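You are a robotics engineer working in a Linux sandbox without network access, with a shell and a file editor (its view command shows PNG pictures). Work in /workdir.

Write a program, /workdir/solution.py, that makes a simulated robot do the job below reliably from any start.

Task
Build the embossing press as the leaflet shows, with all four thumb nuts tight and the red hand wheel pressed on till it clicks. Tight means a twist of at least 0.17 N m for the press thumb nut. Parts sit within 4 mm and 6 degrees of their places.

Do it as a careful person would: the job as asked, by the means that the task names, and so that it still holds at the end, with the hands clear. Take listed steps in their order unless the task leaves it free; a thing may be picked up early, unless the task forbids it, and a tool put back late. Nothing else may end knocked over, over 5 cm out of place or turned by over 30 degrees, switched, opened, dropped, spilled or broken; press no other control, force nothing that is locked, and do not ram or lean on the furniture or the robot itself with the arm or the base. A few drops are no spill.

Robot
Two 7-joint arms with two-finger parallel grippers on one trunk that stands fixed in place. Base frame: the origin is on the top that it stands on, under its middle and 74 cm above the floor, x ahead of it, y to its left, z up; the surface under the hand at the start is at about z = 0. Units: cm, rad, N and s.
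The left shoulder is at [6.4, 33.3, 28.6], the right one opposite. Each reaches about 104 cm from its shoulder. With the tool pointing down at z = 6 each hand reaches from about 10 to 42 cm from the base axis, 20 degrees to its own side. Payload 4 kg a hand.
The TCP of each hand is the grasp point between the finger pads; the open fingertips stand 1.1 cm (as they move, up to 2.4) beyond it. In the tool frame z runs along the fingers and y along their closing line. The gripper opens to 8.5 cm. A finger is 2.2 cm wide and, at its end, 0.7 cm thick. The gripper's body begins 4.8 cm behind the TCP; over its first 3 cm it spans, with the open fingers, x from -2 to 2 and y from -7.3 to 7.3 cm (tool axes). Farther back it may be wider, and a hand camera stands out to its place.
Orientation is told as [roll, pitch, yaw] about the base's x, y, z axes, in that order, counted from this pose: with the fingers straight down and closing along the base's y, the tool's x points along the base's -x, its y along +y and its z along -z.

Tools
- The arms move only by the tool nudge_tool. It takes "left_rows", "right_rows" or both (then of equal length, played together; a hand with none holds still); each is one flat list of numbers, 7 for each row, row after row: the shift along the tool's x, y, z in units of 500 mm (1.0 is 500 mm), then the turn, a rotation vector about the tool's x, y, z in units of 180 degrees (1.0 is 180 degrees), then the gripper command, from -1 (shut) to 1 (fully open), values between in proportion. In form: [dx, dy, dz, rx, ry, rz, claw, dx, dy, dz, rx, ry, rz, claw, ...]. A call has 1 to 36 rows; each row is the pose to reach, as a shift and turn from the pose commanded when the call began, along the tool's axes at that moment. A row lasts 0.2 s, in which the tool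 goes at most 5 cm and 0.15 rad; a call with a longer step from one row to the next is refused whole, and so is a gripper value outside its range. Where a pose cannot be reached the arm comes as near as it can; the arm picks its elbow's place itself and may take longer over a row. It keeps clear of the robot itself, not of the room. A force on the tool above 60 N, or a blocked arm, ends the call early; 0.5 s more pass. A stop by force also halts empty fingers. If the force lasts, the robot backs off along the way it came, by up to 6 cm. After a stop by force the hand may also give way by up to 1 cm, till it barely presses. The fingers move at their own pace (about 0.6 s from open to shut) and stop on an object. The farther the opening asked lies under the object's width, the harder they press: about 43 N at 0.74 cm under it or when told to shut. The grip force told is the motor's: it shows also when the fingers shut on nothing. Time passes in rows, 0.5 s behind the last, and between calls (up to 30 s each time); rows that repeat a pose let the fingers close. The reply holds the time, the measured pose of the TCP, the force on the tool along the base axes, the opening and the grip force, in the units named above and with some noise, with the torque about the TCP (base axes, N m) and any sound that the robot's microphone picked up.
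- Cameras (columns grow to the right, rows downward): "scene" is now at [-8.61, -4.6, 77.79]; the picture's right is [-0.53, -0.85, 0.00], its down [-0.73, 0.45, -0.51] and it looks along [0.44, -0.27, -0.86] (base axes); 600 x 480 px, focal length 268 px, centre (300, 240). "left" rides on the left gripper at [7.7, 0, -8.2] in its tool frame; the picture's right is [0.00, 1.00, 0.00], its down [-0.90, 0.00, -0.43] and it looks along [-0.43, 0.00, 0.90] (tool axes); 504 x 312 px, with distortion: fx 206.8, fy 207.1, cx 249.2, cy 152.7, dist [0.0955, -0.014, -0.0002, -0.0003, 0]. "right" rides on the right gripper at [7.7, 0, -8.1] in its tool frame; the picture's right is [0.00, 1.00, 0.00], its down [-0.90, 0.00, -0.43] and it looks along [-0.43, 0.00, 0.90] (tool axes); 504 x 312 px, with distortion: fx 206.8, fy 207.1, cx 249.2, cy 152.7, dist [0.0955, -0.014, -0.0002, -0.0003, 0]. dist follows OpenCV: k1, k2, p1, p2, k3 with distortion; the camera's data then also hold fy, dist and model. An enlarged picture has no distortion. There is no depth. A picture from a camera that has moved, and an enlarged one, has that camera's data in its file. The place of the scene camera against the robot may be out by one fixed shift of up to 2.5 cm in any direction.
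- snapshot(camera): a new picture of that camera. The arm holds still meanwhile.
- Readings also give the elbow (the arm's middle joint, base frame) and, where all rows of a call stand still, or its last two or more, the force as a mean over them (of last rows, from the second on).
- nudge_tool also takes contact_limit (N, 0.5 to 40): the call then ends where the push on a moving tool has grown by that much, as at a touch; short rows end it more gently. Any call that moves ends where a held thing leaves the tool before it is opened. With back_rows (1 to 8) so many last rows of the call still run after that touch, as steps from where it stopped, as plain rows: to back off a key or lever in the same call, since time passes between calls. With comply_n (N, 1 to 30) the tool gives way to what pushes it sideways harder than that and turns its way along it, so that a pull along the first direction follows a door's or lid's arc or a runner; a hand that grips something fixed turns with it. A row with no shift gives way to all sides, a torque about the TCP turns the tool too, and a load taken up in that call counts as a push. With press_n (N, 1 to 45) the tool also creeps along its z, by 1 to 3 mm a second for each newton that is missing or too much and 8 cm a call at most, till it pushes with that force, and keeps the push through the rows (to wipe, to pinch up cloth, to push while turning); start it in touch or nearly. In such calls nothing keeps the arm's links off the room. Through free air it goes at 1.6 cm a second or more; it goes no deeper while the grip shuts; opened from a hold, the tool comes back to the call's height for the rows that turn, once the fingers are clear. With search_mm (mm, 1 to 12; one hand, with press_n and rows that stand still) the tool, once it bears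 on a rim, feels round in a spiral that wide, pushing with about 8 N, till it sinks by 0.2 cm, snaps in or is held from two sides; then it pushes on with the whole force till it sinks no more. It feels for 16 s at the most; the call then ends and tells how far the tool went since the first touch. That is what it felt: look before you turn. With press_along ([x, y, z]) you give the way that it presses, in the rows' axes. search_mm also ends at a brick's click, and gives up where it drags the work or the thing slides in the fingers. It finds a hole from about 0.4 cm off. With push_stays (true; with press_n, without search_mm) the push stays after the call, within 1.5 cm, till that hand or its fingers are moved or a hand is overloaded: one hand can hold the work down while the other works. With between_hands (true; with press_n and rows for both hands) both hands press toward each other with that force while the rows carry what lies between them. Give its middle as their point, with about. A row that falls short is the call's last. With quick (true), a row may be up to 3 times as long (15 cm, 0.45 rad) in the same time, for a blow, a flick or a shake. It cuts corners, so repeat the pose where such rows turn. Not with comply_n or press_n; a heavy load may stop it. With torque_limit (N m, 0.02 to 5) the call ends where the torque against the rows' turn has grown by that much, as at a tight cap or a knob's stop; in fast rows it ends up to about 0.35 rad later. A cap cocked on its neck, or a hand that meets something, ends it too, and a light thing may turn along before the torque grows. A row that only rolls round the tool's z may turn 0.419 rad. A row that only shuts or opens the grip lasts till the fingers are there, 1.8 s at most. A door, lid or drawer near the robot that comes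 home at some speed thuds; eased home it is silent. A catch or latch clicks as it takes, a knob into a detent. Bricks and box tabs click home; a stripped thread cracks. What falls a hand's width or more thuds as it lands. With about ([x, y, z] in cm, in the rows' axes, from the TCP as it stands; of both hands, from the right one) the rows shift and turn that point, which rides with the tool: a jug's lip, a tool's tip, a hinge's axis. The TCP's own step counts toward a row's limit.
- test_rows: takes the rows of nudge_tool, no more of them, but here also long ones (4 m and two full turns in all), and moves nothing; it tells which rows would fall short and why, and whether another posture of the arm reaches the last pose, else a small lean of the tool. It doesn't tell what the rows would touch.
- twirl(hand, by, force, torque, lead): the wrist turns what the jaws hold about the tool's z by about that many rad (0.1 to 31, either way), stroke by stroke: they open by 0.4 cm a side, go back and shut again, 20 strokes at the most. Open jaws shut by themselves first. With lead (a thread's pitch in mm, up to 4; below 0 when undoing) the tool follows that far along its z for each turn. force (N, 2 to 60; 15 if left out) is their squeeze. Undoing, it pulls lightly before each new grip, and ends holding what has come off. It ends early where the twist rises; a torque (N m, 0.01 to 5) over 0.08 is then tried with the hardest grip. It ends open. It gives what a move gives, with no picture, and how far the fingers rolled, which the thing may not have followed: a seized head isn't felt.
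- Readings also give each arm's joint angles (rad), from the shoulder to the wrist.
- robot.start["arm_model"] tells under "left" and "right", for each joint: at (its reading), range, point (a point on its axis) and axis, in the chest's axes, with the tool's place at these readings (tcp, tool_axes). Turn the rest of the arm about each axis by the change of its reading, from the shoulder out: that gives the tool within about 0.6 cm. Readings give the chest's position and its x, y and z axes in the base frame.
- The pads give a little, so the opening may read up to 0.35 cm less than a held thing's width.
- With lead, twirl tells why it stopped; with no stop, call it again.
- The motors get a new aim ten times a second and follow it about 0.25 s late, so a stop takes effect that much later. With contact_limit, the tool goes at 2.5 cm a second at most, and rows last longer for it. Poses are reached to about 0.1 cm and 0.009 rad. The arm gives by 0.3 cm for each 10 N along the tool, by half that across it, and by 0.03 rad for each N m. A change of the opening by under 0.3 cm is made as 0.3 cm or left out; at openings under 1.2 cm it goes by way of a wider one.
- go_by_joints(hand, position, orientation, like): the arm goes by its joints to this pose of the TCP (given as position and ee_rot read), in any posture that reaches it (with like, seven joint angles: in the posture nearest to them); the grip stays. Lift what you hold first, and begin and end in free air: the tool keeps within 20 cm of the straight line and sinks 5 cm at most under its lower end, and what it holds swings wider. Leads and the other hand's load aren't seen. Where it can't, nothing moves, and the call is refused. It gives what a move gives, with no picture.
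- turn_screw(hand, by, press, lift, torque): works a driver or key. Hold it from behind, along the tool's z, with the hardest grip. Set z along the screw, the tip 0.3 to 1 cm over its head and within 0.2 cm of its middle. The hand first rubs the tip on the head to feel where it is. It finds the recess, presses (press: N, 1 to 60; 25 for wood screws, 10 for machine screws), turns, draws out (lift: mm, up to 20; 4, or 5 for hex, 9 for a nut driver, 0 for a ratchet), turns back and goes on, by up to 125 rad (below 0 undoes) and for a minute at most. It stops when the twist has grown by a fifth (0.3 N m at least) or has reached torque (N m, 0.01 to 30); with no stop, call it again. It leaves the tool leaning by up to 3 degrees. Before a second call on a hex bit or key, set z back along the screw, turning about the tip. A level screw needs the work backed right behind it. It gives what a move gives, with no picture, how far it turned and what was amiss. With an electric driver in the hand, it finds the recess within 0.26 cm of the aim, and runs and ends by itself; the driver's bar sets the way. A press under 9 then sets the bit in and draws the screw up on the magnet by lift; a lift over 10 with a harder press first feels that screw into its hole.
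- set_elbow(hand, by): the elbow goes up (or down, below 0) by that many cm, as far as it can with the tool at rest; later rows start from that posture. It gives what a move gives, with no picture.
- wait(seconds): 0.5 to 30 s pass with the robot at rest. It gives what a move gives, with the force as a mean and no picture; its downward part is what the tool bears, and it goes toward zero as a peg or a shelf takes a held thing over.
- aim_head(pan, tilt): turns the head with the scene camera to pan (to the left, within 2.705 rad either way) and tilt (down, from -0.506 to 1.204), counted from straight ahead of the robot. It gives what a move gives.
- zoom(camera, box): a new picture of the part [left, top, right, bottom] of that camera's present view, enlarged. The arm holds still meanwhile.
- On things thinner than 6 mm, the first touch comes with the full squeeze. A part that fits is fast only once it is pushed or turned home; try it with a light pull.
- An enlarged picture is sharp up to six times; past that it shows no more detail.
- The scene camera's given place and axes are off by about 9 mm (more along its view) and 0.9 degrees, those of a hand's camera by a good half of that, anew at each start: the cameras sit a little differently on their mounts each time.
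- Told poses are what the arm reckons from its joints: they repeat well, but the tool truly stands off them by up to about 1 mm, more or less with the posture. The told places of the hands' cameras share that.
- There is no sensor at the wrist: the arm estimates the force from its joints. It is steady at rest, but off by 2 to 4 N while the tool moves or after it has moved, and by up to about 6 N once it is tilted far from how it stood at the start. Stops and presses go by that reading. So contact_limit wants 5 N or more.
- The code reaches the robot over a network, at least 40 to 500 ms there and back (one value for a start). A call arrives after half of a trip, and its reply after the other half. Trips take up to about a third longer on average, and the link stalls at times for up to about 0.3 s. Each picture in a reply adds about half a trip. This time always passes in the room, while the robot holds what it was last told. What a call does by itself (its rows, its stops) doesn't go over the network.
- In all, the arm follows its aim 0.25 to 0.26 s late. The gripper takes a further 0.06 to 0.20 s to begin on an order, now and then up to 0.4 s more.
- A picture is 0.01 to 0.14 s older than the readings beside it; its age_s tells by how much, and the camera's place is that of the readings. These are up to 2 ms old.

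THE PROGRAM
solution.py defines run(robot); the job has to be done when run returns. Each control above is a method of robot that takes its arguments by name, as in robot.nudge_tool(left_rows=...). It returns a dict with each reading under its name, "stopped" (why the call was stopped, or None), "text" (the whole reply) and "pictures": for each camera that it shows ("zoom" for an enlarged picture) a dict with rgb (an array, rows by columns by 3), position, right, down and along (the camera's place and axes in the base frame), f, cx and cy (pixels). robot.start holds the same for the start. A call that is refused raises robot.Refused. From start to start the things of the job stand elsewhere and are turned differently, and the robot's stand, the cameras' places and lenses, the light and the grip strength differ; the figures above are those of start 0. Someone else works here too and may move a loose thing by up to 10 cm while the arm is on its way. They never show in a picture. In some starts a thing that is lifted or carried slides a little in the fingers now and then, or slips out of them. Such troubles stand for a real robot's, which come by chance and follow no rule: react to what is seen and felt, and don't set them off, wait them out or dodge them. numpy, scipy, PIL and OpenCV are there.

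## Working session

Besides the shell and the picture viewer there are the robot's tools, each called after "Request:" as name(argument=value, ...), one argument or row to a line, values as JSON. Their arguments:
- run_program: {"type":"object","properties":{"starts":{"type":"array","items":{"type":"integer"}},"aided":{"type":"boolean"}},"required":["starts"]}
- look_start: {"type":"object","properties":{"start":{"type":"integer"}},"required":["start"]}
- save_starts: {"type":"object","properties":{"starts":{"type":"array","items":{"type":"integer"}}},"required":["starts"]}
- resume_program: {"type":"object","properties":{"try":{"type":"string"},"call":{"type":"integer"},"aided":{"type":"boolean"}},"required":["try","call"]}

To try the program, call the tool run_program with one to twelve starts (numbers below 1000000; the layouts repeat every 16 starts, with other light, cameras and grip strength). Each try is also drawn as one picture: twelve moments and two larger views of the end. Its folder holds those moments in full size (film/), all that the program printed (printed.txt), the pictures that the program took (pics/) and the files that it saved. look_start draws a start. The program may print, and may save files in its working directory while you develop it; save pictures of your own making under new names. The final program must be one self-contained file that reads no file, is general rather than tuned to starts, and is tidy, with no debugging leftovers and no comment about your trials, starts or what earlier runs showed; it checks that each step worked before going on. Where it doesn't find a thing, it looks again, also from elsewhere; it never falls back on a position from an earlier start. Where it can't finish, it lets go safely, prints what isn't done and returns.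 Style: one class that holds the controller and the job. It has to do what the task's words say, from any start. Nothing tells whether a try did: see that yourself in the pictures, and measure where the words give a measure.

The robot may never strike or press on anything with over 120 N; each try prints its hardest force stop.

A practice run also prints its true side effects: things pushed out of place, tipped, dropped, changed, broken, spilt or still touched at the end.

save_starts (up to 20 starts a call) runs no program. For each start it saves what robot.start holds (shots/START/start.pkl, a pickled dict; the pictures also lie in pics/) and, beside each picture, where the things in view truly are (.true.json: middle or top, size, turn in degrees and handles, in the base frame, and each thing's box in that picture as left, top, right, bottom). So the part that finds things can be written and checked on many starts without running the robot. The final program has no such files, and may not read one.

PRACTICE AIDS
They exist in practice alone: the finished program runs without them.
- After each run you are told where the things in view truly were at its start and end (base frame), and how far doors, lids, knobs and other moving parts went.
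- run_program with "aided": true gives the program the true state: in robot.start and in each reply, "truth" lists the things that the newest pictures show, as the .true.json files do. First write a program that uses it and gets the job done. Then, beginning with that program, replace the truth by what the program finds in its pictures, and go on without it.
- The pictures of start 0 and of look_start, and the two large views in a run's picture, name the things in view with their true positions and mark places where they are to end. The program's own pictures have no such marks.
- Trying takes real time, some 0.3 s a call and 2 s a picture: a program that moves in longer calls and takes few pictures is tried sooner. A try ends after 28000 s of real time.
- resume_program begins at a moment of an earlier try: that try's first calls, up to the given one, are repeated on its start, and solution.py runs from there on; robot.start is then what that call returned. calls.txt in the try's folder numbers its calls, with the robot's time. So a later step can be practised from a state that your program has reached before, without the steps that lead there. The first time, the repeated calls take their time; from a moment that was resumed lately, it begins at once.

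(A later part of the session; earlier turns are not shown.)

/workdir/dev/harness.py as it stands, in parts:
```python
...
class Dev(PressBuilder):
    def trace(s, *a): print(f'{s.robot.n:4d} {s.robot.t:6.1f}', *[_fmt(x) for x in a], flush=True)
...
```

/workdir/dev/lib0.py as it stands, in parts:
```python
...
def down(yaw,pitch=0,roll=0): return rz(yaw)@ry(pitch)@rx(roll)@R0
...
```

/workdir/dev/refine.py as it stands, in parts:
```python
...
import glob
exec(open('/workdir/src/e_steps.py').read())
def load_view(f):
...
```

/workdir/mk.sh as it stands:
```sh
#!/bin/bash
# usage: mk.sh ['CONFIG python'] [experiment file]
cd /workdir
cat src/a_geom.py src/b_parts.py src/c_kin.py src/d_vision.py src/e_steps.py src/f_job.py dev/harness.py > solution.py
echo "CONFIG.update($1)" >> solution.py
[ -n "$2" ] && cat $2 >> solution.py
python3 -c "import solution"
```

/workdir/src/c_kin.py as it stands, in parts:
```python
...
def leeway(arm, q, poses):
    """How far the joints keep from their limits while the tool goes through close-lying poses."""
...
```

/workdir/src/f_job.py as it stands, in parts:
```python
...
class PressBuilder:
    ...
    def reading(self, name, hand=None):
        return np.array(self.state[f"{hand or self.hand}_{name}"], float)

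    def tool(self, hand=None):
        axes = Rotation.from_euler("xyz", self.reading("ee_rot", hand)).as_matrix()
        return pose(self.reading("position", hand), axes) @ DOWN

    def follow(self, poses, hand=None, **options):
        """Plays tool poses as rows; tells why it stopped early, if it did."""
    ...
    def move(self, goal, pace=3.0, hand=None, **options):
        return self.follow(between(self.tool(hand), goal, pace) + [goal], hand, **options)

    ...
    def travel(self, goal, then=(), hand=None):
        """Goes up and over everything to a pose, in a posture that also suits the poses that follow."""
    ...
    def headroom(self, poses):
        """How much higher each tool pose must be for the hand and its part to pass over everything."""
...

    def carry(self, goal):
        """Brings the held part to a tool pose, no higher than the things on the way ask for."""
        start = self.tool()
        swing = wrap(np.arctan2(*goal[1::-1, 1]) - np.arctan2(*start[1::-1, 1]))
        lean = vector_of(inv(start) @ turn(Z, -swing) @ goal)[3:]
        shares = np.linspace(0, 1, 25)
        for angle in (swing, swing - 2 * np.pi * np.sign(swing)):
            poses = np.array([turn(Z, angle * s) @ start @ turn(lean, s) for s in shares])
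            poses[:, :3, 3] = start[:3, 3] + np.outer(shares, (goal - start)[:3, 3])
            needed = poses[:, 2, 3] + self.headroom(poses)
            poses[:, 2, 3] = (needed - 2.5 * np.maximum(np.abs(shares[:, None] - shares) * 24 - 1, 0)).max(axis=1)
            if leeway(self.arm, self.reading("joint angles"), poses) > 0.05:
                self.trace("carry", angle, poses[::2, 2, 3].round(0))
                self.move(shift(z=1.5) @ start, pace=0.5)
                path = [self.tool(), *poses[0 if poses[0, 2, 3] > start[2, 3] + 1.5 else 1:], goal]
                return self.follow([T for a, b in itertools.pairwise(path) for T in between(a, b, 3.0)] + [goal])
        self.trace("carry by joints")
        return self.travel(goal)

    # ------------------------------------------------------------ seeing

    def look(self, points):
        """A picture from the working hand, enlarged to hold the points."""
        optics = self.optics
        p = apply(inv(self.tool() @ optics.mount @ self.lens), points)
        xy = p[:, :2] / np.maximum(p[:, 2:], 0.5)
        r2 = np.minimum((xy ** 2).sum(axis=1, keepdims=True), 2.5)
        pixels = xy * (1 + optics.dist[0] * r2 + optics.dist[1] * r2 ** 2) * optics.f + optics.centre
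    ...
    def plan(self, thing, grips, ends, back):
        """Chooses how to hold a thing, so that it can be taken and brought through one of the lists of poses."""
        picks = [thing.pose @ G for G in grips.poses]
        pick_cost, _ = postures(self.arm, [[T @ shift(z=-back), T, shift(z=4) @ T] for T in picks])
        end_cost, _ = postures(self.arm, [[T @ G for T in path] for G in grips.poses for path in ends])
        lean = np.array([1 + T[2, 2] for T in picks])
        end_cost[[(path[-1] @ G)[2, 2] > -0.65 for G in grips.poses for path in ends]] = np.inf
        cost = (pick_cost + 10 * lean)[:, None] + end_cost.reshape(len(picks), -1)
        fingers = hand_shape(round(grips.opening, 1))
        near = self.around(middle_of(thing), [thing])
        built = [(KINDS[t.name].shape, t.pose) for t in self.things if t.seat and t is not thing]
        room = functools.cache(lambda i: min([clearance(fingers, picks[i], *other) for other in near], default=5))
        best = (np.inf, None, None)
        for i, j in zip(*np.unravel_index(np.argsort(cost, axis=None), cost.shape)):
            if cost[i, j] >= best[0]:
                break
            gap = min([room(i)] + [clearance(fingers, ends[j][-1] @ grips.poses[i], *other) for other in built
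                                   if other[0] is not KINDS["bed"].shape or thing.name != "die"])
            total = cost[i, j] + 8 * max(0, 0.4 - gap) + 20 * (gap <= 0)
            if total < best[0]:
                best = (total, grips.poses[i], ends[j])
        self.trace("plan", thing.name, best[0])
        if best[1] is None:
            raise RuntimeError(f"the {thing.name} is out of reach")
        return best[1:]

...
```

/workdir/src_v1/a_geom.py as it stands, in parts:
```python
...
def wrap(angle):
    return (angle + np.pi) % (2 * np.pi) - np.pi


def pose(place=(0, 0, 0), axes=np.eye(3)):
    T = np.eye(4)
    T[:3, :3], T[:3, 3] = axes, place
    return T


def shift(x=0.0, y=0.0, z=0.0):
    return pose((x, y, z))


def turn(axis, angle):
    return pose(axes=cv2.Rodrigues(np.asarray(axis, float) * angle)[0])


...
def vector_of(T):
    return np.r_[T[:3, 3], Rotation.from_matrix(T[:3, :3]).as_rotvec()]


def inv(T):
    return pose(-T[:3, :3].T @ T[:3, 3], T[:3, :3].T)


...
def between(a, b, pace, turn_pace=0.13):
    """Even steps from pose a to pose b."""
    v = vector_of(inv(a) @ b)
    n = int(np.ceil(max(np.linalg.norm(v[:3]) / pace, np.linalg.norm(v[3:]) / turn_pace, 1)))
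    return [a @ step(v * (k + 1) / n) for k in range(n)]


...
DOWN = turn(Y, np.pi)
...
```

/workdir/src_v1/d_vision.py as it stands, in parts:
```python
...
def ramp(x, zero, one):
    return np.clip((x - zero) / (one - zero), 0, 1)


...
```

Request:
resume_program(
  try="012_start1",
  call=438,
)

```text
start 1: the program ran to its end; ended at 1314 s after 13 calls; force stops 0; side effects: ep wheel is still touched; picture: runs/017_start1/film.png
truly, at the start (base frame, cm): embossing press base middle [24.5, -36.4, 6.3], turned 22.0 degrees; teal side frame middle [21.6, -72.8, 5.0], turned 91.0 degrees; orange pressure block middle [18.9, -59.8, 1.7], turned 91.0 degrees; teal side frame middle [21.5, -67.3, 5.0], turned 91.0 degrees; orange pressure block middle [24.4, -59.7, 1.7], turned 91.0 degrees; steel roller middle [31.0, -65.1, 2.4], turned 107.0 degrees; black drive roller middle [38.5, -64.9, 2.4], turned -99.0 degrees; white press bed middle [28.9, -16.5, 1.9], turned 89.0 degrees; brass star die middle [34.5, -9.3, 1.6], turned 89.0 degrees; teal top plate middle [14.9, -13.0, 2.1], turned 89.0 degrees; press thumb nut middle [13.6, -1.7, 1.3], turned 89.0 degrees; press thumb nut middle [19.4, -1.8, 1.3], turned 89.0 degrees; press thumb nut middle [25.2, -1.9, 1.3], turned 89.0 degrees; press thumb nut middle [31.0, -1.9, 1.3], turned 89.0 degrees; red hand wheel middle [26.0, -8.5, 1.7], turned 89.0 degrees; press bed tray middle [24.5, -9.7, 0.8], turned 89.0 degrees
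truly, at the end (base frame, cm): embossing press base middle [35.4, -39.4, 6.3], turned -102.0 degrees; teal side frame middle [34.5, -43.5, 5.8], turned 78.0 degrees; teal side frame middle [36.3, -35.4, 5.8], turned 78.0 degrees; white press bed middle [35.5, -39.4, 5.3], turned -102.0 degrees; brass star die middle [30.5, -38.3, 5.5], turned 78.0 degrees; teal top plate middle [35.3, -39.4, 11.7], turned 78.0 degrees; press thumb nut middle [38.8, -35.9, 11.8], turned 29.0 degrees; press thumb nut middle [32.0, -42.9, 11.8], turned 66.0 degrees; press thumb nut middle [37.1, -44.0, 11.7], turned -171.0 degrees; press thumb nut middle [33.7, -34.9, 11.8], turned -163.0 degrees; red hand wheel middle [26.0, -8.6, 17.8], turned 89.0 degrees; press bed tray middle [24.5, -9.7, 0.8], turned 89.0 degrees; roller handle middle [6.0, -13.9, 2.5], turned 90.0 degrees
 438    0.0 === checkpoint wheel cpu 1
 438    0.0 plan wheel 3.169
 441 1300.8 recheck wheel 0.558 [-0.08  -0.047 -0.     0.    -0.    -0.   ]
 449 1311.8 grip None 5.18 [ 0.028  0.027 -0.041  0.003 -0.007  0.004]
 449 1311.8 carry by joints
   REFUSED 451 go_by_joints it found no way there; nothing moved
Traceback (most recent call last):
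  File "solution.py", line 1342, in run
    try: (globals().get('experiment') or Dev.build)(b)
         ~~~~~~~~~~~~~~~~~~~~~~~~~~~~~~~~~~~~~~~~~~^^^
  File "solution.py", line 1268, in build
    self.fit_part(self.todo[0])
    ~~~~~~~~~~~~~^^^^^^^^^^^^^^
  File "solution.py", line 1166, in fit_part
    self.carry(self.tool_for(place, top))
    ~~~~~~~~~~^^^^^^^^^^^^^^^^^^^^^^^^^^^
  File "solution.py", line 871, in carry
    return self.travel(goal)
           ~~~~~~~~~~~^^^^^^
  File "solution.py", line 835, in travel
    self.order("go_by_joints", hand=hand, position=above[:3, 3].tolist(), like=joints[0].tolist(),
    ~~~~~~~~~~^^^^^^^^^^^^^^^^^^^^^^^^^^^^^^^^^^^^^^^^^^^^^^^^^^^^^^^^^^^^^^^^^^^^^^^^^^^^^^^^^^^^
  File "solution.py", line 770, in order
    self.state = getattr(self.robot, name)(**arguments)
                 ~~~~~~~~~~~~~~~~~~~~~~~~~^^^^^^^^^^^^^
  File "solution.py", line 1292, in g
    try: r = f(**k)
             ~^^^^^
Refused: it found no way there; nothing moved
 451 1314.0 === checkpoint end cpu 2
```

```bash
cd /workdir && cut -c1-250 runs/017_start1/printed.txt | head -70
```

```text
 438    0.0 === checkpoint wheel cpu 1
 438    0.0 plan wheel 3.169
 441 1300.8 recheck wheel 0.558 [-0.08  -0.047 -0.     0.    -0.    -0.   ]
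 449 1311.8 grip None 5.18 [ 0.028  0.027 -0.041  0.003 -0.007  0.004]
 449 1311.8 carry by joints
   REFUSED 451 go_by_joints it found no way there; nothing moved
Traceback (most recent call last):
  File "solution.py", line 1342, in run
    try: (globals().get('experiment') or Dev.build)(b)
         ~~~~~~~~~~~~~~~~~~~~~~~~~~~~~~~~~~~~~~~~~~^^^
  File "solution.py", line 1268, in build
    self.fit_part(self.todo[0])
    ~~~~~~~~~~~~~^^^^^^^^^^^^^^
  File "solution.py", line 1166, in fit_part
    self.carry(self.tool_for(place, top))
    ~~~~~~~~~~^^^^^^^^^^^^^^^^^^^^^^^^^^^
  File "solution.py", line 871, in carry
    return self.travel(goal)
           ~~~~~~~~~~~^^^^^^
  File "solution.py", line 835, in travel
    self.order("go_by_joints", hand=hand, position=above[:3, 3].tolist(), like=joints[0].tolist(),
    ~~~~~~~~~~^^^^^^^^^^^^^^^^^^^^^^^^^^^^^^^^^^^^^^^^^^^^^^^^^^^^^^^^^^^^^^^^^^^^^^^^^^^^^^^^^^^^
  File "solution.py", line 770, in order
    self.state = getattr(self.robot, name)(**arguments)
                 ~~~~~~~~~~~~~~~~~~~~~~~~~^^^^^^^^^^^^^
  File "solution.py", line 1292, in g
    try: r = f(**k)
             ~^^^^^
Refused: it found no way there; nothing moved
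 451 1314.0 === checkpoint end cpu 2
```

```bash
cd /workdir && cat > dev/ed.py <<'EOF'
def sub(f, a, b, count=1):
    s = open(f).read(); assert a in s, (f, a); open(f, 'w').write(s.replace(a, b, count))
def cut(f, start, end, new):
    s = open(f).read(); i = s.index(start); j = s.index(end, i); open(f, 'w').write(s[:i] + new + s[j:])
A, B, C, D, E, F, H = ['/workdir/' + p for p in ('src/a_geom.py', 'src/b_parts.py', 'src/c_kin.py', 'src/d_vision.py', 'src/e_steps.py', 'src/f_job.py', 'dev/harness.py')]
EOF
PYTHONPATH=dev python3 - <<'EOF'
from ed import *
open(C, 'a').write('''

def routes(start, goal, n=25):
    """Straight ways between two tool poses: turning either way round, directly or by way of pointing straight down."""
    shares = np.linspace(0, 1, n)
    yaws = [np.arctan2(-T[0, 1], T[1, 1]) for T in (start, goal)]
    leans = [vector_of(inv(turn(Z, yaw) @ DOWN) @ T)[3:] for yaw, T in zip(yaws, (start, goal))]
    swing = wrap(yaws[1] - yaws[0])
    for part, angle in itertools.product((1.0, 0.3), (swing, swing - 2 * np.pi * np.sign(swing))):
        yield np.array([pose(start[:3, 3] + s * (goal - start)[:3, 3]) @ turn(Z, yaws[0] + s * angle) @ DOWN
                        @ turn(leans[0] * ramp(s, part, 0) + leans[1] * ramp(s, 1 - part, 1), 1) for s in shares])
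''')
cut(F, "    def carry(self", "    # ------------------------------------------------------------ seeing", '''    def carry(self, goal):
        """Brings the held part to a tool pose, no higher than the things on the way ask for."""
        start = self.tool()
        for poses in routes(start, goal):
            needed, k = poses[:, 2, 3] + self.headroom(poses), np.arange(len(poses))
            poses[:, 2, 3] = (needed - 2.5 * np.maximum(np.abs(k[:, None] - k) - 1, 0)).max(axis=1)
            room = leeway(self.arm, self.reading("joint angles"), poses)
            self.trace("carry", room, poses[::2, 2, 3].round(0))
            if room > 0.05:
                self.move(shift(z=1.5) @ start, pace=0.5)
                path = [self.tool(), *poses[0 if poses[0, 2, 3] > start[2, 3] + 1.5 else 1:], goal]
                return self.follow([T for a, b in itertools.pairwise(path) for T in between(a, b, 3.0)] + [goal])
        self.trace("carry by joints", self.reading("joint angles"))
        return self.travel(goal)

''')
EOF
./mk.sh "keep=True,resume='/workdir/runs/012_start1/state_0438.pkl',textlen=600"
```

```text
(no output)
```

Request:
resume_program(
  try="012_start1",
  call=438,
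)

```text
start 1: the program ran to its end; ended at 1364 s after 36 calls; force stops 0; side effects: none; picture: runs/018_start1/film.png
truly, at the start (base frame, cm): embossing press base middle [24.5, -36.4, 6.3], turned 22.0 degrees; teal side frame middle [21.6, -72.8, 5.0], turned 91.0 degrees; orange pressure block middle [18.9, -59.8, 1.7], turned 91.0 degrees; teal side frame middle [21.5, -67.3, 5.0], turned 91.0 degrees; orange pressure block middle [24.4, -59.7, 1.7], turned 91.0 degrees; steel roller middle [31.0, -65.1, 2.4], turned 107.0 degrees; black drive roller middle [38.5, -64.9, 2.4], turned -99.0 degrees; white press bed middle [28.9, -16.5, 1.9], turned 89.0 degrees; brass star die middle [34.5, -9.3, 1.6], turned 89.0 degrees; teal top plate middle [14.9, -13.0, 2.1], turned 89.0 degrees; press thumb nut middle [13.6, -1.7, 1.3], turned 89.0 degrees; press thumb nut middle [19.4, -1.8, 1.3], turned 89.0 degrees; press thumb nut middle [25.2, -1.9, 1.3], turned 89.0 degrees; press thumb nut middle [31.0, -1.9, 1.3], turned 89.0 degrees; red hand wheel middle [26.0, -8.5, 1.7], turned 89.0 degrees; press bed tray middle [24.5, -9.7, 0.8], turned 89.0 degrees
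truly, at the end (base frame, cm): embossing press base middle [35.4, -39.3, 6.3], turned -102.0 degrees; teal side frame middle [34.6, -43.3, 5.8], turned 78.0 degrees; orange pressure block middle [34.6, -43.3, 9.0], turned 78.0 degrees; teal side frame middle [36.3, -35.2, 5.8], turned 78.0 degrees; steel roller middle [35.5, -39.2, 3.3], turned 168.0 degrees; white press bed middle [35.5, -39.3, 5.3], turned -102.0 degrees; brass star die middle [30.5, -38.2, 5.5], turned 78.0 degrees; teal top plate middle [35.4, -39.3, 11.7], turned 78.0 degrees; press thumb nut middle [38.8, -35.8, 11.8], turned 30.0 degrees; press thumb nut middle [32.0, -42.8, 11.8], turned 66.0 degrees; press thumb nut middle [37.1, -43.8, 11.7], turned -171.0 degrees; press thumb nut middle [33.7, -34.7, 11.8], turned -163.0 degrees; red hand wheel middle [34.1, -45.7, 7.3], turned 168.0 degrees; press roller tray middle [30.0, -65.1, 0.9], turned 91.0 degrees; press bed tray middle [24.5, -9.7, 0.8], turned 89.0 degrees; iron type holder middle [6.0, -64.0, 1.1], turned 90.0 degrees
 438    0.0 === checkpoint wheel cpu 1
 438    0.0 plan wheel 3.169
 441 1300.7 recheck wheel 0.539 [-0.048 -0.018 -0.    -0.    -0.     0.   ]
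 449 1311.7 grip None 5.18 [-0.001  0.029  0.043 -0.001  0.006 -0.003]
 449 1311.7 carry -2.367 [ 5.  6.  6.  6. 10. 15. 16. 17. 18. 18. 18. 17. 15.]
 449 1311.7 carry -0.967 [ 5.  6.  6.  6.  9. 14. 17. 17. 18. 18. 18. 17. 15.]
 449 1311.7 carry -2.367 [ 6.  6.  6.  7.  9. 14. 16. 17. 18. 18. 17. 17. 15.]
 449 1311.7 carry 0.063 [ 6.  6.  6.  7.  9. 14. 17. 17. 18. 18. 18. 17. 15.]
 453 1325.3 observe 0.682 [ 0.077  0.027 -0.14   0.     0.012  0.   ] 0.885 [-0.071  0.043  0.067  0.    -0.    -0.   ]
   # 457 nudge_tool | row 18: CONTACT
 457 1333.2 lower row 18: CONTACT 0.084 [0. 0.]
 460 1335.3 inspect wheel 0.569 922.241 [ 0.041 -0.06   0.248  0.     0.003 -0.   ]
   # 464 nudge_tool | row 12: CONTACT
   # 469 nudge_tool | row 18: CONTACT
 469 1354.0 touch row 18: CONTACT [-0.294 -0.04   0.313]
   # 470 nudge_tool | heard: snap
 470 1357.0 pushed 26 [-0.767  0.039  0.045] [25.071 -0.657 -0.6  ] [-3.322 -1.209  0.   ]
 474 1364.3 === checkpoint end cpu 4
```

```bash
cd /workdir && cut -c1-250 runs/018_start1/printed.txt | head -70
```

```text
 438    0.0 === checkpoint wheel cpu 1
 438    0.0 plan wheel 3.169
 441 1300.7 recheck wheel 0.539 [-0.048 -0.018 -0.    -0.    -0.     0.   ]
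 449 1311.7 grip None 5.18 [-0.001  0.029  0.043 -0.001  0.006 -0.003]
 449 1311.7 carry -2.367 [ 5.  6.  6.  6. 10. 15. 16. 17. 18. 18. 18. 17. 15.]
 449 1311.7 carry -0.967 [ 5.  6.  6.  6.  9. 14. 17. 17. 18. 18. 18. 17. 15.]
 449 1311.7 carry -2.367 [ 6.  6.  6.  7.  9. 14. 16. 17. 18. 18. 17. 17. 15.]
 449 1311.7 carry 0.063 [ 6.  6.  6.  7.  9. 14. 17. 17. 18. 18. 18. 17. 15.]
 453 1325.3 observe 0.682 [ 0.077  0.027 -0.14   0.     0.012  0.   ] 0.885 [-0.071  0.043  0.067  0.    -0.    -0.   ]
   # 457 nudge_tool | row 18: CONTACT
 457 1333.2 lower row 18: CONTACT 0.084 [0. 0.]
 460 1335.3 inspect wheel 0.569 922.241 [ 0.041 -0.06   0.248  0.     0.003 -0.   ]
   # 464 nudge_tool | row 12: CONTACT
   # 469 nudge_tool | row 18: CONTACT
 469 1354.0 touch row 18: CONTACT [-0.294 -0.04   0.313]
   # 470 nudge_tool | heard: snap
 470 1357.0 pushed 26 [-0.767  0.039  0.045] [25.071 -0.657 -0.6  ] [-3.322 -1.209  0.   ]
 474 1364.3 === checkpoint end cpu 4
```

```bash
cd /workdir && PYTHONPATH=dev python3 - <<'EOF'
from ed import *
sub(F, "pick_cost, _ = postures", "pick_cost, pick_joints = postures")
sub(F, "end_cost, _ = postures", "end_cost, end_joints = postures")
sub(F, '''end_cost.reshape(len(picks), -1)
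''', '''end_cost.reshape(len(picks), -1)
        cost += 0.05 * np.abs(end_joints.reshape(len(picks), -1, 7) - pick_joints[:, None]).sum(axis=2)
''')
EOF
./mk.sh "keep=True,no_twirl=True,after=True"
```

```text
(no output)
```

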